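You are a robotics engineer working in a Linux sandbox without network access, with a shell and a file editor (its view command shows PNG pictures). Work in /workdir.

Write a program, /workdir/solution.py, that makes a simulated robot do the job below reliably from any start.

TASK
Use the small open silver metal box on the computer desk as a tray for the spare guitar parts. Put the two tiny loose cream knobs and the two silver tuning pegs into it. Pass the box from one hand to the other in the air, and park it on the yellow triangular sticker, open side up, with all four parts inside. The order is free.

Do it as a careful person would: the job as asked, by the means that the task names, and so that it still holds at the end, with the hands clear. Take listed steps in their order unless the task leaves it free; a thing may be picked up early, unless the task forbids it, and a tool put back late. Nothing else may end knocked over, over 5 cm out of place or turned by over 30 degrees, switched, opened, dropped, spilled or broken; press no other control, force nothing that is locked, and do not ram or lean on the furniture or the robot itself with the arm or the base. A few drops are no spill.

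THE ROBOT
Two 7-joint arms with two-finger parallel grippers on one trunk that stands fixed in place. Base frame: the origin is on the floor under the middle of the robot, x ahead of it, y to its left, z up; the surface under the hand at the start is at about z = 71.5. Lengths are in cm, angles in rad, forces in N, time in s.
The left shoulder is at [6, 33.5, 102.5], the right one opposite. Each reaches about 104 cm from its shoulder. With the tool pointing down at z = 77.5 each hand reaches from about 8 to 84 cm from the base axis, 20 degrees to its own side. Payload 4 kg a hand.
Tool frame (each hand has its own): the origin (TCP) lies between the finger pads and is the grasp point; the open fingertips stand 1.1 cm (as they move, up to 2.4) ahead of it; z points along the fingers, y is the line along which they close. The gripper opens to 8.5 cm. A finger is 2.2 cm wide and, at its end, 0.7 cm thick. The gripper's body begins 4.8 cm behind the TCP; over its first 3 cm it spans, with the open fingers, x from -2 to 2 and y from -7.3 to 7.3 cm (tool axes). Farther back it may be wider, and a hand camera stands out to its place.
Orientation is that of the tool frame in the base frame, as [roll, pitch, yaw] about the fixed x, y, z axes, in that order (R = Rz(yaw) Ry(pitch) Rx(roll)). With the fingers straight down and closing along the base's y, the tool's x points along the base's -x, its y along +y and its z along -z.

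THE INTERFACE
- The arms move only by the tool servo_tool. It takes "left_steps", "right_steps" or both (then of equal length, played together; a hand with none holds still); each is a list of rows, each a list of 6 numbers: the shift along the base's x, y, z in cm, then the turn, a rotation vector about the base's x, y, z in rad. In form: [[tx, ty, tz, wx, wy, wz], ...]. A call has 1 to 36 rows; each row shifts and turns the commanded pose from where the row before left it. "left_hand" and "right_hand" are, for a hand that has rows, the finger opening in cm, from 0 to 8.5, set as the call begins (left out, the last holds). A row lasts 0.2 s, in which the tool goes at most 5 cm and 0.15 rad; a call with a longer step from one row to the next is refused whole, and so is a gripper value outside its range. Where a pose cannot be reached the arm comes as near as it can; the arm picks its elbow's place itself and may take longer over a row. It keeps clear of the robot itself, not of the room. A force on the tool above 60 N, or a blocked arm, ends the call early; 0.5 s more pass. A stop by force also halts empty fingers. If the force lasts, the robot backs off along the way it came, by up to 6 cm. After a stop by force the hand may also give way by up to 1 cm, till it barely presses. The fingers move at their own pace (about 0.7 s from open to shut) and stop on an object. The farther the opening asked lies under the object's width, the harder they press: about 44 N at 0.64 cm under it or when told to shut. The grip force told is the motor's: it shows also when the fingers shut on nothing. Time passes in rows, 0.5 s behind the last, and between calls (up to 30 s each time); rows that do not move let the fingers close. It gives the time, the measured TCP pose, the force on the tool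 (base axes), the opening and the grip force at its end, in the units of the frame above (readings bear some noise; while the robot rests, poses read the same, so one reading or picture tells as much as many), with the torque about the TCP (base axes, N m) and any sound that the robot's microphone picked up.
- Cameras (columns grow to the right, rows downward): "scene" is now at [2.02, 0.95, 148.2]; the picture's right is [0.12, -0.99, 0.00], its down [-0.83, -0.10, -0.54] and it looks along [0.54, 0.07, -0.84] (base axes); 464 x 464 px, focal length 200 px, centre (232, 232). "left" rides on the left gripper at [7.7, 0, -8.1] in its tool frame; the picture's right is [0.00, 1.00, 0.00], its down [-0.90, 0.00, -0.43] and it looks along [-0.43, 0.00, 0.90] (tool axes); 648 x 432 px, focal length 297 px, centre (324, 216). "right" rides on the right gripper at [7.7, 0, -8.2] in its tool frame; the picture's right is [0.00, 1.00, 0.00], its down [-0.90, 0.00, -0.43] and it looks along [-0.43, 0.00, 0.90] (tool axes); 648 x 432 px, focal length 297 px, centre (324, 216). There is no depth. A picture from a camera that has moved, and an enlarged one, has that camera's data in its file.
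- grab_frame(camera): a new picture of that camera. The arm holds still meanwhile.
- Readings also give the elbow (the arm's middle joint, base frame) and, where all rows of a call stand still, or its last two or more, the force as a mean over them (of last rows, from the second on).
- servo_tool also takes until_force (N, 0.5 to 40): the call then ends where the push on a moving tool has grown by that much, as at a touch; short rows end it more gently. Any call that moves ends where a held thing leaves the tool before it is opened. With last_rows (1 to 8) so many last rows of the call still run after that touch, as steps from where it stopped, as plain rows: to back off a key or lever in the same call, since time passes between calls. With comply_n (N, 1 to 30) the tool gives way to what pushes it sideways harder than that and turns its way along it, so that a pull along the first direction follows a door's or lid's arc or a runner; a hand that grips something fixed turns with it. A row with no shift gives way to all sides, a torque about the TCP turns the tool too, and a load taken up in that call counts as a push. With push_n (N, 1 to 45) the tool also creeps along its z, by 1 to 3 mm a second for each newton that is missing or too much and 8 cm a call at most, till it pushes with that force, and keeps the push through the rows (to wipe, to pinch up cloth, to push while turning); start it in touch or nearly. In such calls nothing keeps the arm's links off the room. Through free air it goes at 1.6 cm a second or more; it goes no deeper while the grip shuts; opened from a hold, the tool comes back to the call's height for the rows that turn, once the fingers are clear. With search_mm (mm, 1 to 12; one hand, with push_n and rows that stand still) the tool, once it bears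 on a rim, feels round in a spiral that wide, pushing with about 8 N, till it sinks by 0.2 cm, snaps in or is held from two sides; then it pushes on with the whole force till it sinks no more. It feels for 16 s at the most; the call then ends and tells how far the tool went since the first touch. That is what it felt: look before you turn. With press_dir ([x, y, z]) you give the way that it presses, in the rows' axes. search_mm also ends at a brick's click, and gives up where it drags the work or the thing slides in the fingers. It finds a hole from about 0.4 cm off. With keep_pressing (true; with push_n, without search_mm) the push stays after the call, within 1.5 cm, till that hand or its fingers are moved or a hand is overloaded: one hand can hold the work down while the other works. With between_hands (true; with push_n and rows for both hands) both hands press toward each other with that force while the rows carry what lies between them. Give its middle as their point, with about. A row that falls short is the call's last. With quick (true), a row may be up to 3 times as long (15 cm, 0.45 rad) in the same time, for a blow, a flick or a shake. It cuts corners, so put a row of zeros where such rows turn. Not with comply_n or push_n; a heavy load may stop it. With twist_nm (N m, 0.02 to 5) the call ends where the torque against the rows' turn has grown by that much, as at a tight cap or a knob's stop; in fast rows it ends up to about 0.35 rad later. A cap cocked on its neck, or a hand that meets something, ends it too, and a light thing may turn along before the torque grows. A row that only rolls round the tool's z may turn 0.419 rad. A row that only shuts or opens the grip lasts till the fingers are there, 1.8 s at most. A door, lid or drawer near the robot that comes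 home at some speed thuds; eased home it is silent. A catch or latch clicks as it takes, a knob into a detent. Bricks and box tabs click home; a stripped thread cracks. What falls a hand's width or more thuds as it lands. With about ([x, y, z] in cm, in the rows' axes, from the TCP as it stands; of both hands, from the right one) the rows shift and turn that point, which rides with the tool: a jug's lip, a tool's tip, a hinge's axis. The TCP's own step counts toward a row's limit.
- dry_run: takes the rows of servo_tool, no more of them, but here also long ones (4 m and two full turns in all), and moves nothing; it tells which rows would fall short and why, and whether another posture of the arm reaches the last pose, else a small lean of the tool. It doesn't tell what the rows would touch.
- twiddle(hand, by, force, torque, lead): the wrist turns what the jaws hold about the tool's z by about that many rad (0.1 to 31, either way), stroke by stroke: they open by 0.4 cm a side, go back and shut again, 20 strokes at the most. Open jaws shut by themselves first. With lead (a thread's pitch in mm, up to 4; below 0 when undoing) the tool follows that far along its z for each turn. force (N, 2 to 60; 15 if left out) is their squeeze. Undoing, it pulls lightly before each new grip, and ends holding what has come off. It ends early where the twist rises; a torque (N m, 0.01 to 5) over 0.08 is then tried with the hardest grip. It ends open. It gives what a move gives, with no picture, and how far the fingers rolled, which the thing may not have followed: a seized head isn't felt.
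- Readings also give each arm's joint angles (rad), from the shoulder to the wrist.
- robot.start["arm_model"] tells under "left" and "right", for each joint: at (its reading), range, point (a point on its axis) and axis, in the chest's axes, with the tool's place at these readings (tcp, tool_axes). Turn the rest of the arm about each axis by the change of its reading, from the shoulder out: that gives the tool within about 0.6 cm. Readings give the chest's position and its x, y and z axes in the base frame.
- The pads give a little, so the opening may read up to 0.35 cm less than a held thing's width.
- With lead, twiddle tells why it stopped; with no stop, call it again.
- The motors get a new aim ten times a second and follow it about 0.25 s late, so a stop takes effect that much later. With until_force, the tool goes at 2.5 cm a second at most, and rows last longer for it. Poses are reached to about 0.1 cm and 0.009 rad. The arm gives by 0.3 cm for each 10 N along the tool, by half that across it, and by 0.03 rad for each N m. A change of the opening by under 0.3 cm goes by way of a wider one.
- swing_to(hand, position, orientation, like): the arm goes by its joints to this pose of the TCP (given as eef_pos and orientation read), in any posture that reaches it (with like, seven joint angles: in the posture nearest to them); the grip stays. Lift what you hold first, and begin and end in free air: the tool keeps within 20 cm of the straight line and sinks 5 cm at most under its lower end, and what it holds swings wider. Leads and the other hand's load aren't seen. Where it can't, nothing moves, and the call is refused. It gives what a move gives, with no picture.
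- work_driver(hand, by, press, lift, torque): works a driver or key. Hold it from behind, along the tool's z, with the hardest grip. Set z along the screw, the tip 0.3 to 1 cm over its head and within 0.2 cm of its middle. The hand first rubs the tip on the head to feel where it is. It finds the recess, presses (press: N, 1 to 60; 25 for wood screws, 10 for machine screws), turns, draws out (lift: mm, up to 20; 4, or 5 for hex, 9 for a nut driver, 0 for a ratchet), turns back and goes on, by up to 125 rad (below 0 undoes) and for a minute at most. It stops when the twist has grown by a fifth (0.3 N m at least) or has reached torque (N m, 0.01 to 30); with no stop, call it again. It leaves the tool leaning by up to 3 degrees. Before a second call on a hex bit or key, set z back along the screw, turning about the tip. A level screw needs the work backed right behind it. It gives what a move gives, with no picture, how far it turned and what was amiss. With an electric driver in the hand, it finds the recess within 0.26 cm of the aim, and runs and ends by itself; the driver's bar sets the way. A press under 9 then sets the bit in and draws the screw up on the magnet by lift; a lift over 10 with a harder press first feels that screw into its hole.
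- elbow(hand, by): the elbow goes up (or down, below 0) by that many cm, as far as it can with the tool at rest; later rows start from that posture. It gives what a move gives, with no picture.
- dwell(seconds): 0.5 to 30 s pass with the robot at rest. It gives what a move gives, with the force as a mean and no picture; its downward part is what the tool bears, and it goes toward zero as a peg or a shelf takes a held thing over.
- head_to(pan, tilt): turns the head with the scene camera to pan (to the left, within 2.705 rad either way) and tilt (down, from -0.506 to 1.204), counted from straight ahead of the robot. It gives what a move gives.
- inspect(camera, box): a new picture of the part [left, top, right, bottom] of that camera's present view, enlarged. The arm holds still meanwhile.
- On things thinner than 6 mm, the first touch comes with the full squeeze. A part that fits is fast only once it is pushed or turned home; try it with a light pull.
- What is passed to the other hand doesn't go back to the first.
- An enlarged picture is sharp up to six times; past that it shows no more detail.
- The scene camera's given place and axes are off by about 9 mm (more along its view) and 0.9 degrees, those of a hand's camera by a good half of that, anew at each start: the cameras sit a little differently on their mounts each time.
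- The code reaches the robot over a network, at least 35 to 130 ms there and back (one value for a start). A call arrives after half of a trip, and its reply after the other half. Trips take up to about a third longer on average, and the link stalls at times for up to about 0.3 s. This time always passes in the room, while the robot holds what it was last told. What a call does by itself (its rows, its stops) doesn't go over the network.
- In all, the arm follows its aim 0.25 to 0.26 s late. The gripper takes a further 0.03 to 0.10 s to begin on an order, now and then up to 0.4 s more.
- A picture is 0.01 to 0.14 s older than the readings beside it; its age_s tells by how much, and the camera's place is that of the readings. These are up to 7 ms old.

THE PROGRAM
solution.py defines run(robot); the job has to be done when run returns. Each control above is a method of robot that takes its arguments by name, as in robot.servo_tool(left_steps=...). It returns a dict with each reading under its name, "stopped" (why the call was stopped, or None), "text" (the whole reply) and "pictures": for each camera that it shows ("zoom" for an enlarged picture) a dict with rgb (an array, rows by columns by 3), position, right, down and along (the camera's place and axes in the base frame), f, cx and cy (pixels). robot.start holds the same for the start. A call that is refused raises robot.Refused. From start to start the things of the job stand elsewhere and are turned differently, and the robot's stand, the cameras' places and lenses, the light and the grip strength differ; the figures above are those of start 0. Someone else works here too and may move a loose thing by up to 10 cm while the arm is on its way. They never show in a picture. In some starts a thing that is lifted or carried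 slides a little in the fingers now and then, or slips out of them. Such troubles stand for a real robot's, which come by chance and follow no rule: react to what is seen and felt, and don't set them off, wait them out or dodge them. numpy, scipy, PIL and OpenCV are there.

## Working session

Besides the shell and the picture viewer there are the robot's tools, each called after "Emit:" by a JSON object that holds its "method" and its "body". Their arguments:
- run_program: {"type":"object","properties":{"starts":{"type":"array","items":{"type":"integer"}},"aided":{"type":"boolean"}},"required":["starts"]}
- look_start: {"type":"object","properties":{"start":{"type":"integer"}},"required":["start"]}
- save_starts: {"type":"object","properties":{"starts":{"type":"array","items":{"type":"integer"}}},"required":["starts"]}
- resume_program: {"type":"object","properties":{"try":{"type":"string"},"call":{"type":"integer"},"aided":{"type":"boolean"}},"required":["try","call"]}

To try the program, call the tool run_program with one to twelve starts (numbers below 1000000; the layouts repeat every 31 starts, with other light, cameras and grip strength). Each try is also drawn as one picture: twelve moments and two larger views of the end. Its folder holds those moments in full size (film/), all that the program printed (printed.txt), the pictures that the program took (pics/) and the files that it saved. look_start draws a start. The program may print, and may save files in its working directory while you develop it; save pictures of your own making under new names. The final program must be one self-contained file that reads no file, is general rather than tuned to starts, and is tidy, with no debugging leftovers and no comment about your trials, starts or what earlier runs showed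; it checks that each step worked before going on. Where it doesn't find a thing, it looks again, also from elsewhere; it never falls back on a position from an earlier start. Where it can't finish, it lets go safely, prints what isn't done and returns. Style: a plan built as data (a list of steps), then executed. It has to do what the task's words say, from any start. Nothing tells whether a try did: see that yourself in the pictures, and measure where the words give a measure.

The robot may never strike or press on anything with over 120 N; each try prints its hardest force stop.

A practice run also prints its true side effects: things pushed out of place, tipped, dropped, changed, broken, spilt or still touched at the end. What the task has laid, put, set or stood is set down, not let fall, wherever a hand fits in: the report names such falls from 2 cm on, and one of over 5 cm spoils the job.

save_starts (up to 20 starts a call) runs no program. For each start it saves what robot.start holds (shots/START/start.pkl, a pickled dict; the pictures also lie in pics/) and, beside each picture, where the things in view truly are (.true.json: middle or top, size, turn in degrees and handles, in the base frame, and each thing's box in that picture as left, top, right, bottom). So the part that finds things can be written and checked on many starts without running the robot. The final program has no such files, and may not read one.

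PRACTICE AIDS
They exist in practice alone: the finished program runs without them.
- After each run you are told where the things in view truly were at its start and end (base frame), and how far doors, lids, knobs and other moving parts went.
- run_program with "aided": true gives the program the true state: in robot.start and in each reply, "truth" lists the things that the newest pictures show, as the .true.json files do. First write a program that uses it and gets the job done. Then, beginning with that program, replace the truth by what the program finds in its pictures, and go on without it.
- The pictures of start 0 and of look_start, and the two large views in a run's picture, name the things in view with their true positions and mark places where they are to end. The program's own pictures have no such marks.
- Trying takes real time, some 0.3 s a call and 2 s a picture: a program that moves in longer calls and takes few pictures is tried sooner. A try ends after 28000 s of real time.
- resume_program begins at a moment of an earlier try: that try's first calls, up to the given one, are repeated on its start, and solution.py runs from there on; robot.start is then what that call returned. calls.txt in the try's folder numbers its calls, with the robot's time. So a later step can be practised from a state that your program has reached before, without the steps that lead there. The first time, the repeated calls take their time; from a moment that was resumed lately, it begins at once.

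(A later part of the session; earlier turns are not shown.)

```bash
cd /workdir; cat src/10_head* src/20_world*
```

```text
"""Pass the metal box from hand to hand, park it on the sticker and fill it with the guitar parts.

Lengths are in cm. Poses are 4 x 4 matrices in the base frame. The desk frame has its origin on the
front left corner of the desk top, with x away from the robot and z up.
"""
import copy
import itertools
from collections import Counter
from dataclasses import dataclass, field
from typing import Callable

import cv2
import numpy as np
from scipy import ndimage, sparse
from scipy.optimize import least_squares, minimize
from scipy.sparse.csgraph import dijkstra
from scipy.spatial import cKDTree
from scipy.spatial.transform import Rotation

HANDS = ("left", "right")
OTHER = {"left": "right", "right": "left"}
UP = np.array([0.0, 0.0, 1.0])


class Trouble(Exception):
    """A step did not work; it may be tried again."""


# ---------------------------------------------------------------- poses

def pose(position=(0, 0, 0), axes=None):
    matrix = np.eye(4)
    matrix[:3, 3] = position
    if axes is not None:
        matrix[:3, :3] = axes
    return matrix


def about_z(degrees):
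    return Rotation.from_euler("z", degrees, degrees=True).as_matrix()


def aim(azimuth, tilt, flipped=False):
    """Tool axes with the fingers leaning `tilt` degrees towards `azimuth` and closing level.

    The hand camera is on the lower side, or on the upper side when flipped.
    """
    a, t = np.radians([azimuth, tilt])
    z = np.array([np.sin(t) * np.cos(a), np.sin(t) * np.sin(a), -np.cos(t)])
    y = np.array([-np.sin(a), np.cos(a), 0.0]) * (-1 if flipped else 1)
    return np.column_stack([np.cross(y, z), y, z])


def carry(frames, points):
    """Points given in a frame (or in each of several frames), in the outer frame."""
    points = np.asarray(points, float)
    if frames.ndim == 2:
        return points @ frames[:3, :3].T + frames[:3, 3]
    return points @ frames[:, :3, :3].transpose(0, 2, 1) + frames[:, None, :3, 3]


def shifted(frames, shift):
    moved = np.array(frames, float)
    moved[..., :3, 3] += shift
    return moved


def backed(frames, distance):
    """Tool poses drawn back along their fingers."""
    return shifted(frames, -distance * frames[..., :3, 2])


def gap(a, b):
    """The shift and the turn (a rotation vector) from pose a to pose b."""
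    return b[:3, 3] - a[:3, 3], Rotation.from_matrix(b[:3, :3] @ a[:3, :3].T).as_rotvec()


def along(poses, count):
    """Evenly spaced poses on each of the straight moves through some poses."""
    shares, track = np.linspace(0, 1, count)[:, None], []
    for a, b in zip(poses, poses[1:]):
        shift, turn = gap(a, b)
        track.append(shifted(np.tile(a, (count, 1, 1)), shares * shift))
        track[-1][:, :3, :3] = Rotation.from_rotvec(shares * turn).as_matrix() @ a[:3, :3]
    return np.concatenate(track)


def turned(frame, pivot, axis, degrees):
    return pose(pivot, Rotation.from_rotvec(np.radians(degrees) * axis).as_matrix()) @ shifted(frame, -pivot)


def close(a, b, distance, angle):
    shift, turn = gap(a, b)
    return np.linalg.norm(shift) < distance and np.linalg.norm(turn) < angle


def unit(vectors):
    return vectors / np.maximum(np.linalg.norm(vectors, axis=-1, keepdims=True), 1e-9)


def heading(vector):
    return np.degrees(np.arctan2(vector[1], vector[0]))


def lean(frame):
    """How far a frame's z is from upright, in degrees."""
    return np.degrees(np.arccos(np.clip(frame[2, 2], -1, 1)))


# ---------------------------------------------------------------- shapes

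@dataclass
class Solid:
    """A box, or an upright cylinder, swollen by `pad`."""
    frame: np.ndarray
    half: tuple
    pad: float = 0.0
    round: bool = False

    def within(self, frame):
        return Solid(frame @ self.frame, self.half, self.pad, self.round)


def block(xs, ys, zs, rounding=0.0):
    spans = np.array([xs, ys, zs], float)
    return Solid(pose(spans.mean(1)), tuple(np.diff(spans)[:, 0] / 2 - rounding), rounding)


def drum(x, y, zs, radius, rounding=0.0):
    half = np.array([radius, radius, (zs[1] - zs[0]) / 2]) - rounding
    return Solid(pose((x, y, np.mean(zs))), tuple(half), rounding, round=True)


def rod(a, b, radius):
    a, b = np.array(a, float), np.array(b, float)
    axes = Rotation.align_vectors([b - a], [UP])[0].as_matrix()
    return Solid(pose((a + b) / 2, axes), (0, 0, np.linalg.norm(b - a) / 2), radius)


class Obstacles:
    """Signed distances to a set of solids."""

    def __init__(self, solids):
        self.solids = list(solids)
        inverse = np.linalg.inv([s.frame for s in self.solids]).astype(np.float32)
        self.axes = inverse[:, :3, :3].transpose(1, 0, 2)
        self.origin = inverse[:, :3, 3].T[:, :, None]
        self.half = np.float32([s.half for s in self.solids]).T[:, :, None]
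        self.pad = np.float32([s.pad for s in self.solids])[:, None]
        self.round = np.array([s.round for s in self.solids])

    def distance(self, points):
        flat = np.asarray(points, np.float32).reshape(-1, 3)
        nearest = np.empty(len(flat), np.float32)
        for i in range(0, len(flat), 2000):
            local = np.abs(self.axes @ flat[i:i + 2000].T + self.origin)
            local[0, self.round] = np.hypot(local[0, self.round], local[1, self.round])
            local -= self.half
            local[1, self.round] = -1e3
            outside = np.sqrt((np.maximum(local, 0) ** 2).sum(0))
            nearest[i:i + 2000] = (outside + np.minimum(local.max(0), 0) - self.pad).min(0)
        return nearest.reshape(np.shape(points)[:-1])

    def clearance(self, frames, balls):
        """The least gap of balls (rows of x, y, z, radius) that ride on each of the frames."""
        return (self.distance(carry(frames, balls[:, :3])) - balls[:, 3]).min(-1)

    def hide(self, points, eye):
        """Which of the points cannot be seen from the eye."""
        ways, lengths = unit(eye - points), np.linalg.norm(eye - points, axis=-1)
        gone, hidden = np.full(lengths.shape, 0.3), np.zeros(lengths.shape, bool)
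        for _ in range(40):
            going = ~hidden & (gone < lengths - 4)
            if not going.any():
                break
            room = self.distance(points[going] + gone[going, None] * ways[going])
            hidden[going] = room < 0.05
            gone[going] += np.maximum(room, 0.4)
        return hidden


# The furniture, in the desk frame. The monitor frame lies under the front of the square screen.
DESK_DEPTH, DESK_WIDTH, DESK_HEIGHT = 50.0, 94.0, 71.5
RISER_TOP, FOOT_TOP = 8.5, 9.9
STAND_FOOT = (8.0, -79.7, 8.0)
MONITOR = pose((26.4, -83.4, 0), about_z(-36))
DESK_TOP = block((0, DESK_DEPTH), (-DESK_WIDTH, 0), (-30, 0))
RISER = block((20.5, 52), (-93.5, -56.3), (6.5, RISER_TOP))
MONITOR_FOOT = block((-3.6, 12.6), (5.8, 23.8), (RISER_TOP, FOOT_TOP)).within(MONITOR)
KEYBOARD = block((-0.7, 21), (-23, 23), (0, 3.0)).within(pose((18.2, -33.3, 0), about_z(1.8)))
SUPPORTS = [DESK_TOP, drum(*STAND_FOOT[:2], (0, 1.3), STAND_FOOT[2]), KEYBOARD, RISER, MONITOR_FOOT]
FURNITURE = SUPPORTS + [
    drum(22.5, -58.5, (0, 7), 1.6),                                     # riser leg
    drum(26, -66, (0, 4), 3),                                           # what lies under the riser
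    block((-5.5, -4.2), (8.5, 21), (RISER_TOP, 9.3)).within(MONITOR),   # pen
    block((-0.2, 5), (-3, 33.3), (14.7, 45.2)).within(MONITOR),         # square screen
    block((4.7, 8), (10.8, 18.9), (FOOT_TOP, 15)).within(MONITOR),      # its neck
    block((-6, 8), (18, 26), (27.5, 46.5)).within(MONITOR),             # headphones
    rod((-3.4, 22.3, 28), (-3.9, 22.5, 13), -0.7).within(MONITOR),      # their cord, which gives way
    rod((-3.9, 22.5, 13), (-7.2, 29.4, 7), -0.7).within(MONITOR),
    block((37.5, 44), (-54.5, -12), (0, 32.5)),                         # wide screen
    drum(27.2, -90.5, (RISER_TOP, 19), 3.2),                            # can
    drum(33, -87.5, (RISER_TOP, 15), 2.8),                              # cup
    block((-3, 3.5), (-80, -77.5), (-6, 4)),                            # clamp
    rod((8, -79.7, 0), (8, -79.7, 32), 1.7),                            # stand
    rod((6.5, -79.7, 32.4), (9.5, -79.7, 32.4), 2.6),                   # hinge
    rod((9, -79.7, 32.4), (9, -47.8, 16.5), 1.3),                       # boom
    rod((9, -60.5, 23), (12, -59.7, 23.5), 1.2),                        # its thumb screw
    rod((9, -47.5, 16.5), (8.4, -45.5, 11), 1.0),                       # microphone clip
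    rod((8.2, -42.6, 11.4), (8.2, -38.2, 27.9), 2.8),                   # microphone
    rod((8.3, -43.5, 9), (8.3, -46.5, 5.3), 0.4),                       # loop hanging from it
    block((-120, 70), (9, 90), (-70, 7)),                               # bench on the left
    block((8, 70), (15, 90), (7, 19)),                                  # things on it
    block((3, 70), (-160, -96), (-70, 24)),                             # stack on the right
    block((53, 70), (-160, 90), (-70, 150)),                            # wall
]
CLEAR_GROUND = [block((2, 16.5), (-68, -2), (-1, 0)), block((2, 30), (-68, -58), (-1, 0)),
                block((21, 32), (-79, -58), (RISER_TOP - 1, RISER_TOP))]
TRUNK = [
    block((-14, 18.5), (-44, 44), (80, 89.6)),
    rod((-2, 0, 0), (-2, 0, 140), 5),
    rod((0, 0, 146), (0, 0, 152), 9),
    rod((6, 33, 90), (6, 33, 101), 5),
    rod((6, -33, 90), (6, -33, 101), 5),
]


def ground(points):
    """The points (desk frame) set onto the highest surface over them on which a thing can lie."""
    points = np.array(points, float) * (1, 1, 0)
    for solid in SUPPORTS:
        on_top = points * (1, 1, 0) + (solid.frame[2, 3] + solid.half[2]) * UP
        over = Obstacles([solid]).distance(on_top) < 0.01
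        points[over] = on_top[over]
    return points


# The things of the job. Each frame lies under the thing's middle, with x along its length.
BOX_LENGTH, BOX_WIDTH, BOX_HEIGHT, WALL, FLOOR = 12.0, 6.6, 3.6, 0.25, 0.4


def box_walls(thickness):
    x, y, heights = BOX_LENGTH / 2 - WALL, BOX_WIDTH / 2 - WALL, (0, BOX_HEIGHT)
    return ([block((-x - WALL, x + WALL), sorted((s * y, s * (y + thickness))), heights) for s in (-1, 1)]
            + [block(sorted((s * x, s * (x + thickness))), (-y - WALL, y + WALL), heights) for s in (-1, 1)])


SHAPES = {
    "box": box_walls(WALL) + [block((-BOX_LENGTH / 2, BOX_LENGTH / 2), (-BOX_WIDTH / 2, BOX_WIDTH / 2), (0, FLOOR))],
    "knob": [drum(0, 0, (0, 0.33), 0.75), drum(0, 0, (0.5, 1.8), 0.54, 0.17)],
    "peg": [block((-2.08, 0.1), (-0.78, 0.78), (0, 0.95), 0.12),    # body
            block((1.0, 2.13), (-0.87, 0.87), (0, 1.73), 0.3),      # button
            rod((-1.93, 0, 1.38), (1.0, 0, 1.38), 0.24),            # shaft
            rod((-1.0, 0, 1.6), (-1.0, 0, 2.71), 0.28)],            # post
}


def ring(count):
    angles = np.linspace(0, 2 * np.pi, count, endpoint=False)
    return np.column_stack([np.cos(angles), np.sin(angles)])


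def outline_points(solid):
    """The corners of a block, or points round both ends of a drum, without the swelling."""
    signs = [(*xy, z) for xy in (ring(16) if solid.round else itertools.product((-1, 1), repeat=2)) for z in (-1, 1)]
    return carry(solid.frame, np.unique(np.array(signs) * solid.half, axis=0))


@dataclass(eq=False)
class Thing:
    kind: str
    frame: np.ndarray
    views: list = field(default_factory=list)       # the pictures that show it where it now is

    @property
    def place(self):
        return self.frame[:3, 3]

    def solids(self):
        return [s.within(self.frame) for s in SHAPES[self.kind]]

    def balls(self):
        """Balls (rows of x, y, z, radius) that span the thing, in its own frame."""
        if self.kind == "box":
            steps = np.linspace(-1, 1, 5)
            return np.array([(x * BOX_LENGTH / 2, y * BOX_WIDTH / 2, z, 0)
                             for x in steps for y in steps[::2] for z in (0, BOX_HEIGHT)])
        return np.array([(*point, s.pad) for s in SHAPES[self.kind] for point in outline_points(s)[::3 if s.round else 1]])

    def bottom(self):
        balls = self.balls()
        return (carry(self.frame, balls[:, :3])[:, 2] - balls[:, 3]).min()


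# ---------------------------------------------------------------- the hand and the arm

PAD_HALF, PAD_THICK = 1.1, 0.65
HAND_BODY = np.array([
    (0, 0, -27, 5.8), (0, 0, -23, 5.2), (0, 0, -19, 4.7), (0, 0, -16, 4.5), (0, 0, -13.5, 4.4), (0, 0, -11.3, 4.2),
    (0, 1.8, -7.4, 2.7), (0, -1.8, -7.4, 2.7),
    (-4.8, 1.2, -8.9, 0.8), (-4.8, -1.2, -8.9, 0.8), (-4.8, 1.2, -12, 0.8), (-4.8, -1.2, -12, 0.8),
    (8.3, 0.6, -10.1, 2.2), (8.3, -0.6, -10.1, 2.2), (5.5, 0, -11.5, 1.3),
    (5.8, 2.7, -15.5, 3.1), (5.8, 0, -15.5, 3.1), (5.8, -2.7, -15.5, 3.1)])


def tip_reach(opening):
    """How far the fingertips stand ahead of the TCP."""
    return np.interp(opening, (0, 1.5, 3.5, 5, 6.6, 7.6, 8.5), (2.4, 2.4, 2.3, 2.1, 1.75, 1.45, 1.1))


def finger_balls(opening, fine=True):
    """Both fingers with their links, as balls in the tool frame."""
    tip, inner = tip_reach(opening), opening / 2
    across = np.linspace(-PAD_HALF, PAD_HALF, 5 if fine else 2)
    balls = [(x, inner + y, tip - back, 0) for x in across
             for y, backs in ((0, (0, 0.6, 1.2, 1.9, 2.7)), (PAD_THICK, (0,)), (2 * PAD_THICK, (0.7, 1.3, 2, 2.7, 3.4)))
             for back in (backs if fine else backs[:1])]
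    knuckle = np.array([inner + 2.45, tip - 4.9])
    elbow = np.array([np.interp(opening, (0, 3.5, 8.5), (5.6, 6.0, 6.3)), np.interp(opening, (0, 8.5), (-7, -9))])
    for x in (-0.6, 0.6):
        balls += [(x, *(knuckle + share * (elbow - knuckle)), 0.85) for share in (0, 0.25, 0.5, 0.75, 1)]
        balls += [(1.9 * x, inner + 0.8, tip - 4.5, 0.75), (1.9 * x, inner / 2 + 1.0, tip / 2 - 6.3, 0.8)]
    balls = np.array(balls)
    return np.vstack([balls, balls * (1, -1, 1, 1)])


def hand_balls(opening, fine=True):
    return np.vstack([HAND_BODY, finger_balls(opening, fine)])


class Arm:
    """Kinematics of one arm, from the model that the robot tells."""
    LINKS = ((1, 3, np.linspace(0.45, 0.85, 3), 6.5), (3, 5, np.zeros(1), 8.0),
             (3, 5, np.linspace(0.2, 0.8, 4), 5.8), (3, 5, np.ones(1), 6.5))

    def __init__(self, start, hand):
        model = start["arm_model"][hand]
        chest = pose(start["chest position"], np.array(start["chest axes"]).T)
        self.rest = np.array(model["at"])
        self.low, self.high = np.array(model["range"]).T
        self.points = carry(chest, model["point"])
        self.axes = unit(np.array(model["axis"]) @ chest[:3, :3].T)
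        self.tool = chest @ pose(model["tcp"], Rotation.from_matrix(np.array(model["tool_axes"]).T).as_matrix())
        self.cross = np.array([np.cross(np.eye(3), axis) for axis in self.axes])
        tool, points, axes = (v[0] for v in self.forward(np.zeros(7)))
        self.shoulder, self.straight = points[1], tool[:3, :3]
        self.upper, self.lower = points[3, 2] - points[1, 2], points[5, 2] - points[3, 2]
        self.wrist = tool[2, 3] - points[5, 2]
        self.signs = np.sign(axes.sum(1))

    def forward(self, joints):
        """Tool poses, and a point and the direction of each joint axis, for rows of joint angles."""
        turn = (np.atleast_2d(joints) - self.rest)[:, :, None, None]
        spins = np.eye(3) + np.sin(turn) * self.cross + (1 - np.cos(turn)) * (self.cross @ self.cross)
        link = np.tile(np.eye(4), (len(turn), 1, 1))
        points, axes = np.empty((2, len(turn), 7, 3))
        for j in range(7):
            points[:, j] = link[:, :3, :3] @ self.points[j] + link[:, :3, 3]
            axes[:, j] = link[:, :3, :3] @ self.axes[j]
            link[:, :3, :3] = link[:, :3, :3] @ spins[:, j]
            link[:, :3, 3] = points[:, j] - link[:, :3, :3] @ self.points[j]
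        return link @ self.tool, points, axes

    def follow(self, joints, targets, rounds=6):
        """The joint angles nearest to the given ones that reach the targets, and whether they do."""
        joints = np.array(np.atleast_2d(joints), float)
        for _ in range(rounds):
            tools, points, axes = self.forward(joints)
            turn = Rotation.from_matrix(targets[..., :3, :3] @ tools[:, :3, :3].transpose(0, 2, 1)).as_rotvec()
            error = np.hstack([(targets[..., :3, 3] - tools[:, :3, 3]) / 30, turn])
            rates = np.concatenate([np.cross(axes, tools[:, None, :3, 3] - points) / 30, axes], 2)
            step = rates @ np.linalg.solve(rates.transpose(0, 2, 1) @ rates + 2e-4 * np.eye(6), error[..., None])
            joints += step[..., 0] * np.minimum(1, 0.3 / (np.abs(step).max(1) + 1e-9))
        return joints, np.linalg.norm(error, axis=1) < 2e-3

    def slack(self, joints):
        """How far the joints are from their ends, the elbow from being stretched."""
        low = self.low + (0, 0, 0, 0.15, 0, 0, 0)
        return np.minimum(joints - low, self.high - joints).min(-1)

    def reaches(self, targets):
        span = np.linalg.norm(targets[..., :3, 3] - self.wrist * targets[..., :3, 2] - self.shoulder, axis=-1)
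        return (span > 27) & (span < self.upper + self.lower - 0.6)

    def rough_postures(self, targets):
        """Joint angles that nearly reach tool poses, for a range of elbow places and both ways of the wrist."""
        swivels = np.radians(np.arange(-100, 101, 12.5))
        targets = targets[self.reaches(targets)]
        targets, swivel = np.repeat(targets, len(swivels), 0), np.tile(swivels, len(targets))[:, None]
        line = targets[:, :3, 3] - self.wrist * targets[:, :3, 2] - self.shoulder
        span = np.linalg.norm(line, axis=1, keepdims=True)
        ahead, side = line / span, unit(np.cross(line, UP))
        forth = (self.upper ** 2 - self.lower ** 2 + span ** 2) / (2 * span)
        elbow = forth * ahead + np.sqrt(self.upper ** 2 - forth ** 2) * (
            np.cos(swivel) * np.cross(side, ahead) + np.sin(swivel) * side)
        upper, lower = unit(elbow), unit(line - elbow)
        hinge = unit(np.cross(upper, lower))
        upper_axes, lower_axes = (np.stack([np.cross(hinge, v), hinge, v], 2) for v in (upper, lower))
        hand_axes = lower_axes.transpose(0, 2, 1) @ targets[:, :3, :3] @ self.straight.T
        bend = np.arccos((upper * lower).sum(1))[:, None]
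        joints = np.vstack([np.hstack([self.ball_joint(upper_axes, self.signs[1]), bend, self.ball_joint(hand_axes, way)])
                            for way in (1, -1)]) * self.signs
        return joints[self.slack(joints) > -0.05]

    def postures(self, target):
        joints = self.rough_postures(target[None])
        if not len(joints):
            return joints
        joints, reached = self.follow(joints, target)
        return joints[reached & (self.slack(joints) > 0.08)]

    @staticmethod
    def ball_joint(axes, way):
        """The turns about z, y and z that give these axes."""
        return np.column_stack([np.arctan2(way * axes[:, 1, 2], way * axes[:, 0, 2]),
                                way * np.arccos(np.clip(axes[:, 2, 2], -1, 1)),
                                np.arctan2(way * axes[:, 2, 1], -way * axes[:, 2, 0])])

    def link_balls(self, points):
        """Centres and radii of balls that cover the upper arm and the forearm."""
        centres = [points[:, None, a] + shares[:, None] * (points[:, None, b] - points[:, None, a])
                   for a, b, shares, _ in self.LINKS]
        return np.concatenate(centres, 1), np.concatenate([np.full(len(s), r) for _, _, s, r in self.LINKS])

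    def gaps(self, joints, balls, obstacles):
        """The tool poses, and the gaps to the obstacles of the links and of balls that ride on the tool."""
        tools, points, _ = self.forward(joints)
        centres, radii = self.link_balls(points)
        return tools, obstacles.distance(centres) - radii, obstacles.distance(carry(tools, balls[:, :3])) - balls[:, 3]

    def clearance(self, joints, balls, obstacles):
        return np.hstack(self.gaps(joints, balls, obstacles)[1:]).min(1)

    def solids(self, joints, opening):
        """The arm and its hand as an obstacle to the other one."""
        (tool,), (points,), _ = self.forward(joints)
        return [rod(points[1], points[3], 6), rod(points[3], points[5], 5.5)] + hand_solids(tool, opening)


def hand_solids(tool, opening):
    tip, inner = tip_reach(opening), opening / 2
    parts = [rod((0, 0, -31), (0, 0, -24), 5.5), drum(0, 0, (-24, -10), 4.0),
             block((-2.1, 2.1), (-7.4, 7.4), (-10, -5.5)), block((-2, 2), (-inner - 4, inner + 4), (-5.5, tip - 4)),
             block((-5.6, 0), (-1.8, 1.8), (-12.6, -8.2)), block((0, 10), (-1.7, 1.7), (-12.5, -8.2)),
             block((0, 8), (-4.8, 4.8), (-18.2, -13))]
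    parts += [block((-PAD_HALF, PAD_HALF), sorted((s * inner, s * (inner + 2 * PAD_THICK))), (tip - 4, tip))
              for s in (-1, 1)]
    return [part.within(tool) for part in parts]
```

```bash
cd /workdir; cat src/40_grasps* src/45_paths* src/50_body*
```

```text
# ---------------------------------------------------------------- ways to hold things

@dataclass
class Grip:
    """Where the pads meet a thing, in its frame. Without an axis they close across its z from any side."""
    point: tuple
    axis: tuple
    width: float
    opening: float
    depth: float        # how far the pads' lowest corner goes below the point
    cost: float = 0.0
    offsets: tuple = (0.0,)


GRIPS = {
    "knob": [Grip((0, 0, 1.2), None, 1.1, opening, 0.65, cost, (0, -0.3, 0.3, -0.55, 0.55))
             for opening, cost in ((3.0, 0), (2.2, 0.5))],
    "peg": [Grip((-1.0, 0, 2.45), None, 0.6, 2.6, 0.55),            # post
            Grip((-1.1, 0, 0.7), (0, 1, 0), 1.6, 3.6, 0.45, 1.0),   # body
            Grip((1.55, 0, 0.87), (0, 1, 0), 1.75, 3.6, 0.6, 1.2),  # button
            Grip((1.55, 0, 0.87), (0, 0, 1), 1.75, 3.6, 0.6, 1.2),
            Grip((0, 0, 0.75), (1, 0, 0), 4.3, 6.0, 0.5, 2.0)],     # both ends
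    "box": [Grip((x, 0, 2.4), (0, 1, 0), BOX_WIDTH, 8.5, 1.3, 0.1 * abs(x)) for x in (-4.2, -3, 0, 3, 4.2)]
    + [Grip((s * (BOX_LENGTH - WALL) / 2, 0, 2.5), (1, 0, 0), WALL, 2.6, 1.1, 2.0) for s in (-1, 1)]
    + [Grip((x, s * (BOX_WIDTH - WALL) / 2, 2.5), (0, 1, 0), WALL, 2.6, 1.1, 2.5)
       for x in (-3, 0, 3) for s in (-1, 1)],
}
TILTS = (0, 10, 20, 28, 35, 42, 48, 54, 60, 66)
SCOOP_TILTS = (54, 60, 64, 68, 71, 74, 76)


@dataclass
class Grasp:
    tool: np.ndarray
    grip: Grip
    cost: float


def tool_at(corner, azimuth, tilt, flipped, width):
    """The tool pose that puts the pads' lowest corner on a point."""
    axes = aim(azimuth, tilt, flipped)
    return pose(corner + axes @ (PAD_HALF if flipped else -PAD_HALF, 0, -tip_reach(width)), axes)


def chord_middle(depth, tilt):
    """How far the middle of the pads' level chord, `depth` over their lowest corner, lies ahead of that corner."""
    t = np.radians(max(tilt, 0.01))
    return (min(depth / np.tan(t), (2 * PAD_HALF - depth * np.sin(t)) / np.cos(t)) - depth * np.tan(t)) / 2


def grasps_of(thing, scooping=False):
    """For each grip that suits the way the thing lies, its grasps from all sides.

    Scooping grasps reach far under things: they hold with the very fingertips, nearly level, with the camera on top.
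    """
    axes, ground = thing.frame[:3, :3], thing.bottom()
    for grip in GRIPS[thing.kind]:
        if grip.axis is None and abs(axes[2, 2]) > 0.9:
            azimuths = np.arange(0, 360, 5 if scooping else 10)
        else:
            closing = unit(np.cross(UP, axes[:, 2])) if grip.axis is None else axes @ grip.axis
            if abs(closing[2]) > 0.35:
                continue
            azimuths = heading(closing) + np.array([-90, 90])
        point = carry(thing.frame, grip.point)
        depth = min(grip.depth + 0.1 * scooping, point[2] - ground - 0.25)
        if scooping:
            holds = [(tilt, True, beyond, 2 - 3 * beyond) for tilt in SCOOP_TILTS for beyond in (0.05, 0.25, 0.5)]
        else:
            holds = [(tilt, flipped, offset - chord_middle(depth, tilt), 0.3 * flipped + 4 * offset ** 2 + abs(offset))
                     for tilt, flipped, offset in itertools.product(TILTS, (False, True), grip.offsets)]
        aheads = [about_z(azimuth)[:, 0] for azimuth in azimuths]
        yield grip, [Grasp(tool_at(point - depth * UP + beyond * ahead, azimuth, tilt, flipped, grip.width), grip,
                           grip.cost + (tilt / 40) ** 2 + cost)
                     for azimuth, ahead in zip(azimuths, aheads) for tilt, flipped, beyond, cost in holds]


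def shortfall(clearance, wanted):
    """A cost that grows from 0 to 1 as a clearance shrinks from what is wanted to nothing."""
    return np.maximum(1 - clearance / wanted, 0) ** 2


# ---------------------------------------------------------------- ways through the room

class PathFinder:
    """Finds a way through joint space that keeps an arm clear, and what it carries low over clear ground."""
    SWEEP = np.array([60, 70, 45, 50, 25, 33, 10.0])    # cm that the hand moves for a radian of each joint
    GROUND = Obstacles(CLEAR_GROUND)
    OVER_GROUND, OVER_DESK = (Obstacles([Solid(solid.frame, (*solid.half[:2], 99)) for solid in solids])
                              for solids in (CLEAR_GROUND, [DESK_TOP]))

    def __init__(self, arm, balls, obstacles, desk, load, random):
        self.arm, self.balls, self.obstacles, self.desk, self.load, self.random = arm, balls, obstacles, desk, load, random
        self.ends = self.at_ends = self.margin = None

    def plan(self, start, goal):
        """The postures to swing through."""
        self.ends, self.margin = np.array([start, goal]), 1.2
        self.at_ends = self.arm.clearance(self.ends, self.balls, self.obstacles)
        ways = [way for sketch in ([start, goal], self.low_way()) for way in self.relaxed(sketch)]
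        for margin in (1.8, 1.8, 1.2):
            if not ways:
                self.margin = margin
                sketch, self.margin = self.search(start, goal), 1.15
                ways = self.relaxed(sketch)
        if not ways:
            raise Trouble("no free way for the arm")
        return self.corners(min(ways, key=lambda way: way[0])[1], 7 if self.load else 60)[1:]

    def room(self, joints):
        """Positive where the arm keeps its margin, which shrinks towards ends that are tighter themselves."""
        near_ends = (self.at_ends - 0.2 * abs(self.at_ends) - 0.15 + 0.06 * self.length(joints[:, None], self.ends)).min(1)
        return self.arm.clearance(joints, self.balls, self.obstacles) - np.minimum(self.margin, near_ends)

    def load_places(self, tools):
        return carry(np.linalg.inv(self.desk) @ tools, [self.load.frame[:3, 3]])[:, 0]

    def strain(self, joints):
        """What each cm of a way costs at these postures."""
        tools, links, gaps = self.arm.gaps(joints, self.balls, self.obstacles)
        pressure = np.hstack([shortfall(links, 5.5), shortfall(gaps, np.where(self.balls[:, 3] > 0, 3.6, 3.0))])
        total = (1 + 20 * np.linalg.norm(pressure, axis=1) + 150 * shortfall(np.hstack([links, gaps]).min(1), 2.2)
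                 + 3 * shortfall(self.arm.slack(joints), 0.3))
        if self.load:
            places = self.load_places(tools)
            away = self.GROUND.distance(places)
            total += 0.8 * np.hypot(np.maximum(away - 2.5, 0), 1)
            for region, weight in ((self.OVER_GROUND, 11), (self.OVER_DESK, 18)):
                total += weight * (1 + np.tanh(region.distance(places) / (1.2 + 0.3 * away)))
            if self.load.thing.kind == "box":
                total += 300 * (1 - tools[:, 2, :3] @ self.load.up)
        return total

    def low_postures(self, ends, count=12000):
        """Random postures that hold the load a little over the furniture between two places."""
        places = self.random.uniform((1, ends[:, 1].min(), 0), (max(*ends[:, 0], 18), ends[:, 1].max(), 0), (count, 3))
        places = ground(places) + UP * (3 + self.random.exponential(1.5, (count, 1)))
        angles = self.random.uniform((0, 120, 0), (360, 180, 360), (count, 3))
        tools = shifted(np.tile(np.eye(4), (count, 1, 1)), carry(self.desk, places))
        tools[:, :3, :3] = Rotation.from_euler("ZYZ", angles, degrees=True).as_matrix()
        tools = tools @ pose(-self.load.frame[:3, 3])
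        joints = self.arm.rough_postures(tools[self.obstacles.clearance(tools, self.balls) > 1.5])
        return self.random.permutation(joints)[:19000]

    def low_way(self, links=30):
        """For a long carry of a part, the cheapest chain through a web of low postures; its links are checked as used."""
        if not self.load or self.load.thing.kind == "box":
            return None
        ends = self.load_places(self.arm.forward(self.ends)[0])
        if np.linalg.norm(ends[1] - ends[0]) < 25:
            return None
        round_ends = self.ends + self.random.normal(0, 6, (600, 2, 7)) / self.SWEEP
        nodes = np.vstack([self.ends, *round_ends, self.low_postures(ends)])
        strains = self.strain(nodes)
        kept = (strains < 60) & (self.arm.slack(nodes) > 0.1) | (np.arange(len(nodes)) < 2)
        nodes, strains = nodes[kept], strains[kept]
        if len(nodes) <= links:
            return None
        lengths, near = (found[:, 1:] for found in cKDTree(nodes * self.SWEEP).query(nodes * self.SWEEP, links + 1))
        web = sparse.csr_matrix(((lengths * (strains[:, None] + strains[near]) / 2).ravel(), near.ravel(),
                                 links * np.arange(len(nodes) + 1)), (len(nodes), len(nodes)))
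        web, tolls, best, lowest = web.maximum(web.T), {}, None, 1e5
        for _ in range(80):
            totals, before = dijkstra(web, indices=0, return_predecessors=True)
            if totals[1] > 0.85 * lowest:
                break
            chain = [1]
            while chain[0]:
                chain.insert(0, before[chain[0]])
            steps = list(zip(chain, chain[1:]))
            for i, j in set(steps) - set(tolls):
                tolls[i, j] = web[i, j] = web[j, i] = self.toll(nodes[[i, j]]) if self.free(nodes[i], nodes[j]) else 1e6
            if sum(map(tolls.get, steps)) < lowest:
                best, lowest = list(nodes[chain]), sum(map(tolls.get, steps))
        return best

    def toll(self, path):
        return sum(self.length(a, b) * self.strain(self.line(a, b, 3)).mean() for a, b in zip(path, path[1:]))

    def length(self, a, b):
        return np.linalg.norm((a - b) * self.SWEEP, axis=-1)

    def line(self, a, b, step=1.2):
        return np.linspace(a, b, int(self.length(a, b) / step) + 2)

    def free(self, a, b):
        line = self.line(a, b)
        return all(self.room(part).min() > 0 for part in (line[3::7], line) if len(part))

    def extend(self, tree, goal, limit):
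        """Grows a tree of (joints, parent) towards a goal; tells whether it grew and whether it arrived."""
        near = int(np.argmin(self.length(np.array([node for node, _ in tree]), goal)))
        line = self.line(tree[near][0], goal)
        count = 1
        while count < min(len(line), limit):
            blocked = self.room(line[count:count + 10]) <= 0
            count += int(np.argmax(blocked)) if blocked.any() else len(blocked)
            if blocked.any():
                break
        if count > 2 or count == len(line):
            tree.append((line[count - 1], near))
        return count > 2 or count == len(line), count == len(line)

    def search(self, start, goal, rounds=600):
        if self.free(start, goal):
            return [start, goal]
        trees = [[(start, None)], [(goal, None)]]
        for i in range(rounds):
            spread = self.random.choice((0.15, 0.3, 0.6)) * (1 + 2 * i / rounds)
            sample = start + self.random.uniform(-0.1, 1.1) * (goal - start) + self.random.normal(0, spread, 7)
            sample = np.clip(sample, self.arm.low + 0.1, self.arm.high - 0.1)
            mine, other = trees[i % 2], trees[1 - i % 2]
            if self.extend(mine, sample, 21)[0] and self.extend(other, mine[-1][0], np.inf)[1]:
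                return self.shorten(self.branch(trees[0])[::-1] + self.branch(trees[1])[1:])
        return None

    @staticmethod
    def branch(tree):
        nodes, index = [], len(tree) - 1
        while index is not None:
            node, index = tree[index]
            nodes.append(node)
        return nodes

    def shorten(self, path):
        for i in range(60):
            if len(path) > 2:
                a, b = sorted(self.random.choice(len(path) - 1, 2, replace=False))
                cut = [path[k] + self.random.uniform() * (path[k + 1] - path[k]) for k in (a, b)]
                if self.free(*cut):
                    path = path[:a + 1] + cut + path[b + 1:]
            if i % 20 == 19:
                kept = [0]
                while kept[-1] < len(path) - 1:
                    later = range(len(path) - 1, kept[-1] + 1, -1)
                    kept.append(next((k for k in later if self.free(path[kept[-1]], path[k])), kept[-1] + 1))
                path = [path[k] for k in kept]
        return path

    def spaced(self, path, step):
        marks = np.r_[0, np.cumsum(self.length(np.array(path[1:]), np.array(path[:-1])))]
        even = np.linspace(0, marks[-1], int(np.clip(marks[-1] / step, 3, 50)) + 1)
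        return np.column_stack([np.interp(even, marks, column) for column in np.transpose(path)])

    def relaxed(self, path):
        """Lets a path settle like an elastic band. Gives the toll and the postures of its last free stage, if any."""
        if path is None:
            return []
        probes, stiffness = np.vstack([np.zeros(7), 0.05 * np.eye(7)]), 0.2

        def cost(flat):
            nodes = np.vstack([band[0], flat.reshape(-1, 7), band[-1]])
            steps = np.diff(nodes, axis=0)
            lengths = np.linalg.norm(steps, axis=1, keepdims=True) + 1e-6
            middles = (nodes[1:] + nodes[:-1])[:, None] / 2
            strains = self.strain(((middles + probes) / self.SWEEP).reshape(-1, 7)).reshape(-1, 8)
            push = lengths * (strains[:, 1:] - strains[:, :1]) / 0.05 / 2
            pull = steps * (strains[:, :1] / lengths + 2 * stiffness)
            slope = push[1:] + push[:-1] + pull[:-1] - pull[1:]
            return (strains[:, :1] * lengths + stiffness * lengths ** 2).sum(), slope.ravel()

        stages, last = [np.vstack([self.line(a, b, 6)[:-1] for a, b in zip(path, path[1:])] + [path[-1]])], np.inf
        for _ in range(10):
            band = self.spaced(stages[-1], 6) * self.SWEEP
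            low = np.maximum(band[1:-1] - 5, (self.arm.low + 0.1) * self.SWEEP).ravel()
            high = np.minimum(band[1:-1] + 5, (self.arm.high - 0.1) * self.SWEEP).ravel()
            result = minimize(cost, band[1:-1].ravel(), jac=True, method="L-BFGS-B", options={"maxfun": 10},
                              bounds=np.column_stack([low, np.maximum(low, high)]))
            stages.append(np.vstack([band[0], result.x.reshape(-1, 7), band[-1]]) / self.SWEEP)
            if result.fun > 0.97 * last:
                break
            last = result.fun
        return next(([(self.toll(stage), stage)] for stage in stages[::-1] if all(map(self.free, stage, stage[1:]))), [])

    def corners(self, path, stride):
        """Fewer postures for the same way, between which the tool goes `stride` at most, nearly straight."""
        path = np.array(path)
        track = self.arm.forward(path)[0][:, :3, 3]

        def direct(i, k):
            line = self.line(path[i], path[k])
            places = self.arm.forward(line)[0][:, :3, 3]
            return (self.length(path[i:k, None], line).min(1).max() < 3 and np.abs(path[k] - path[i]).max() < 2
                    and np.linalg.norm(track[k] - track[i]) < stride
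                    and np.linalg.norm(places - np.linspace(track[i], track[k], len(line)), axis=1).max() < 10
                    and places[:, 2].min() > min(track[i, 2], track[k, 2]) - 2 and self.free(path[i], path[k]))

        kept = [0]
        while kept[-1] < len(path) - 1:
            end = kept[-1] + 1
            while end < len(path) - 1 and direct(kept[-1], end + 1):
                end += 1
            kept.append(end)
        return path[kept]


# ---------------------------------------------------------------- moving

@dataclass
class Load:
    """A held thing: its frame and what was up as it lay, both in tool axes, and its width in the fingers."""
    thing: Thing
    frame: np.ndarray
    up: np.ndarray
    grip: Grip
    width: float

    @classmethod
    def taken(cls, thing, tool, grip):
        return cls(thing, np.linalg.inv(tool) @ thing.frame, tool[2, :3], grip, grip.width)

    def balls(self):
        balls = self.thing.balls()
        return np.column_stack([carry(self.frame, balls[:, :3]), balls[:, 3]])


@dataclass
class Routes:
    """The postures from which an arm can follow a chain of straight moves, and where each one ends."""
    first: np.ndarray
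    last: np.ndarray
    cost: np.ndarray

    def __len__(self):
        return len(self.cost)

    def costs_from(self, joints):
        return self.cost + np.linalg.norm((self.first - np.asarray(joints)[..., None, :]) * JOINT_COST, axis=-1)

    def best(self, joints, then=None):
        """The best first posture when coming from `joints`, with an eye on the routes that follow."""
        costs = self.costs_from(joints)
        if then is not None:
            costs = costs + 2 * then.costs_from(self.last).min(1)
        return self.first[np.argmin(costs)]


JOINT_COST = np.array([1, 1.2, 0.8, 1, 0.7, 0.8, 0.6])
STRAY = 12.0        # how far a thing may go when it is moved or falls
REST = {"left": (26, 47, 112), "right": (26, -47, 114)}


class Body:
    """The robot, what it holds, what it knows to stand around it, and its collision-free moves."""

    def __init__(self, robot):
        self.robot, self.state = robot, robot.start
        self.arms = {hand: Arm(robot.start, hand) for hand in HANDS}
        self.loads = dict.fromkeys(HANDS)
        self.desk = self.sticker = None
        self.doubt = 0.0        # how far the furniture may be from where it is believed to be
        self.things = []
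        self.contents = []      # the parts in the box, in its frame; they are not among the things
        self.lost = []          # things as they were last believed to be, before they went missing
        self.random = np.random.default_rng(0)

    def call(self, control, **arguments):
        try:
            reply = getattr(self.robot, control)(**arguments)
        except self.robot.Refused as refusal:
            raise Trouble(f"{control} was refused: {refusal}") from None
        if "left_eef_pos" in reply:
            self.state = reply
        return reply

    def tool(self, hand):
        axes = Rotation.from_euler("xyz", self.state[f"{hand}_orientation"]).as_matrix()
        return pose(self.state[f"{hand}_eef_pos"], axes)

    def joints(self, hand):
        return np.array(self.state[f"{hand}_joint angles"])

    def opening(self, hand):
        return float(np.clip(self.state[f"{hand}_width"], 0, 8.5))

    # What is in the way.

    def furniture(self):
        return [Solid(self.desk @ s.frame, s.half, s.pad + self.doubt, s.round) for s in FURNITURE]

    def held(self):
        """The things in the hands, at their present places."""
        for hand, load in self.loads.items():
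            if load:
                load.thing.frame = self.tool(hand) @ load.frame
        return [load.thing for load in self.loads.values() if load]

    def loose(self, but=()):
        """The things that lie about. A missing box may be anywhere round its last place, or on the whole desk."""
        solids = [s for thing in self.things if thing not in [*but, *self.held()] for s in thing.solids()]
        if not self.known("box"):
            heights = self.desk[2, 3] + np.array([0, BOX_HEIGHT])
            solids += ([drum(*box.place[:2], heights, STRAY + BOX_LENGTH / 2) for box in self.missing("box")[:1]]
                       or [DESK_TOP.within(shifted(self.desk, BOX_HEIGHT * UP))])
        return solids

    def known(self, kind):
        return [thing for thing in self.things if thing.kind == kind]

    def missing(self, kind):
        return [thing for thing in reversed(self.lost) if thing.kind == kind]

    def stowed(self, box):
        return [Thing(part.kind, box.frame @ part.frame) for part in self.contents]

    def stow(self, part, box):
        self.things.remove(part)
        part.frame = np.linalg.inv(box.frame) @ part.frame
        self.contents.append(part)

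    def lose(self, thing):
        self.things.remove(thing)
        self.lost.append(thing)

    def other_arm(self, hand):
        other = OTHER[hand]
        solids = self.arms[other].solids(self.joints(other), self.opening(other))
        load = self.loads[other]
        return solids + (Thing(load.thing.kind, self.tool(other) @ load.frame).solids() if load else [])

    def obstacles(self, hand):
        return Obstacles(self.furniture() + TRUNK + self.loose() + self.other_arm(hand))

    def balls(self, hand):
        balls, load = hand_balls(self.opening(hand), fine=False), self.loads[hand]
        return np.vstack([balls, load.balls()]) if load else balls

    def routes(self, hand, poses, beside=(), margin=0.7):
        """The postures from which straight moves through these poses keep the arm's links clear."""
        arm = self.arms[hand]
        first = arm.postures(poses[0]) if arm.reaches(np.array(poses)).all() else np.empty((0, 7))
        if not len(first):
            return Routes(first, first, np.empty(0))
        obstacles = Obstacles(self.furniture() + TRUNK + list(beside))
        joints, good = first, np.ones(len(first), bool)
        slack, room = np.full((2, len(first)), np.inf)
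        for target in poses:
            joints, reached = arm.follow(joints, target)
            tools, points, _ = arm.forward(joints)
            centres, radii = arm.link_balls(points)
            room = np.minimum(room, (obstacles.distance(centres) - radii).min(1))
            slack = np.minimum(slack, arm.slack(joints))
            good &= reached
        good &= (room > margin) & (slack > 0.08) & (obstacles.clearance(np.array(poses), HAND_BODY).min() > margin - 0.5)
        cost = 3 * shortfall(room, 5) + 3 * shortfall(slack, 0.45) + (np.maximum(140 - points[:, 3, 2], 0) / 25) ** 2
        return Routes(first[good], joints[good], cost[good])

    # Moves.

    def check_loads(self, reply):
        if "left the tool" in (reply["stopped"] or ""):
            self.call("dwell", seconds=1)
        for hand, load in self.loads.items():
            if load and self.opening(hand) < load.width - max(0.35 * load.width, 0.12):
                self.held()
                self.loads[hand] = None
                if load.thing not in self.held():
                    self.lose(load.thing)
                self.fingers(hand, load.width)
                raise Trouble(f"the {load.thing.kind} slipped out of the {hand} hand")

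    def line(self, hand, target, step=1.5, touch=None):
        """A straight move. With `touch` (N) it ends at a contact and tells whether there was one."""
        shift, turn = gap(self.tool(hand), target)
        rows = int(min(max(np.linalg.norm(shift) / step, np.linalg.norm(turn) / 0.06) + 1, 36))
        guard = {"until_force": touch} if touch else {}
        reply = self.call("servo_tool", **{f"{hand}_steps": [(np.r_[shift, turn] / rows).tolist()] * rows}, **guard)
        self.check_loads(reply)
        if reply["stopped"] and touch:
            return True
        if not close(self.tool(hand), target, 0.8, 0.08):
            raise Trouble(f"the {hand} hand fell short of its aim ({reply['stopped']})")
        return False

    def feel(self, hand, target, step, touch):
        """A straight move that ends at a lasting contact; tells how far short of the target it ended."""
        short = np.inf
        for _ in range(3):
            touched = self.line(hand, target, step, touch)
            before, short = short, np.linalg.norm(gap(self.tool(hand), target)[0])
            if not touched or short < 0.45 or before - short < 0.35:
                break
        return short

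    def fingers(self, hand, opening):
        if abs(opening - self.opening(hand)) > 0.15:
            self.call("servo_tool", **{f"{hand}_steps": [[0.0] * 6] * 2, f"{hand}_hand": float(np.clip(opening, 0, 8.5))})

    def swing(self, hand, joints, halvings=3):
        """A move by the joints. If it is refused, it is made in halves, and the shortest piece as a guarded line."""
        (tool,), _, _ = self.arms[hand].forward(joints)
        try:
            reply = self.call("swing_to", hand=hand, position=tool[:3, 3].tolist(), like=joints.tolist(),
                              orientation=Rotation.from_matrix(tool[:3, :3]).as_euler("xyz").tolist())
        except Trouble:
            if halvings:
                self.swing(hand, (self.joints(hand) + joints) / 2, halvings - 1)
                self.swing(hand, joints, halvings - 1)
            elif self.feel(hand, tool, step=1.0, touch=6) > 1.5:
                raise
            return
        self.check_loads(reply)
        if not close(self.tool(hand), tool, 1.5, 0.15):
            raise Trouble(f"the {hand} arm did not arrive ({reply['stopped']})")

    def travel(self, hand, goal):
        """Takes the arm to a posture round everything that is known; with a load, slowly and low over clear ground."""
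        start, load = self.joints(hand), self.loads[hand]
        if np.abs(goal - start).max() > 0.01:
            finder = PathFinder(self.arms[hand], self.balls(hand), self.obstacles(hand), self.desk, load, self.random)
            for joints in finder.plan(start, goal):
                self.swing(hand, joints)

    def rise(self, hand, height):
        """Takes a hand straight up, as far towards a height over the desk as there is room."""
        tool = self.tool(hand)
        track = along([tool, shifted(tool, max(self.desk[2, 3] + height - tool[2, 3], 0) * UP)], 9)
        room = Obstacles(self.furniture() + self.other_arm(hand)).clearance(track, self.balls(hand))
        free = np.logical_and.accumulate((room >= min(room[0], 1)) & self.arms[hand].reaches(track))
        if free.any() and track[free][-1, 2, 3] > tool[2, 3] + 0.5:
            self.line(hand, track[free][-1])

    def at_rest(self, hand):
        return np.linalg.norm(self.tool(hand)[:3, 3] - REST[hand]) < 2

    def rest(self, hand):
        """Takes an empty hand out of the way, to the robot's own side."""
        if not self.at_rest(hand) and not self.loads[hand]:
            options = [self.routes(hand, [pose(REST[hand], aim(azimuth, 0))]) for azimuth in range(0, 360, 60)]
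            routes = min(filter(len, options), key=lambda option: option.costs_from(self.joints(hand)).min())
            self.travel(hand, routes.best(self.joints(hand)))
```

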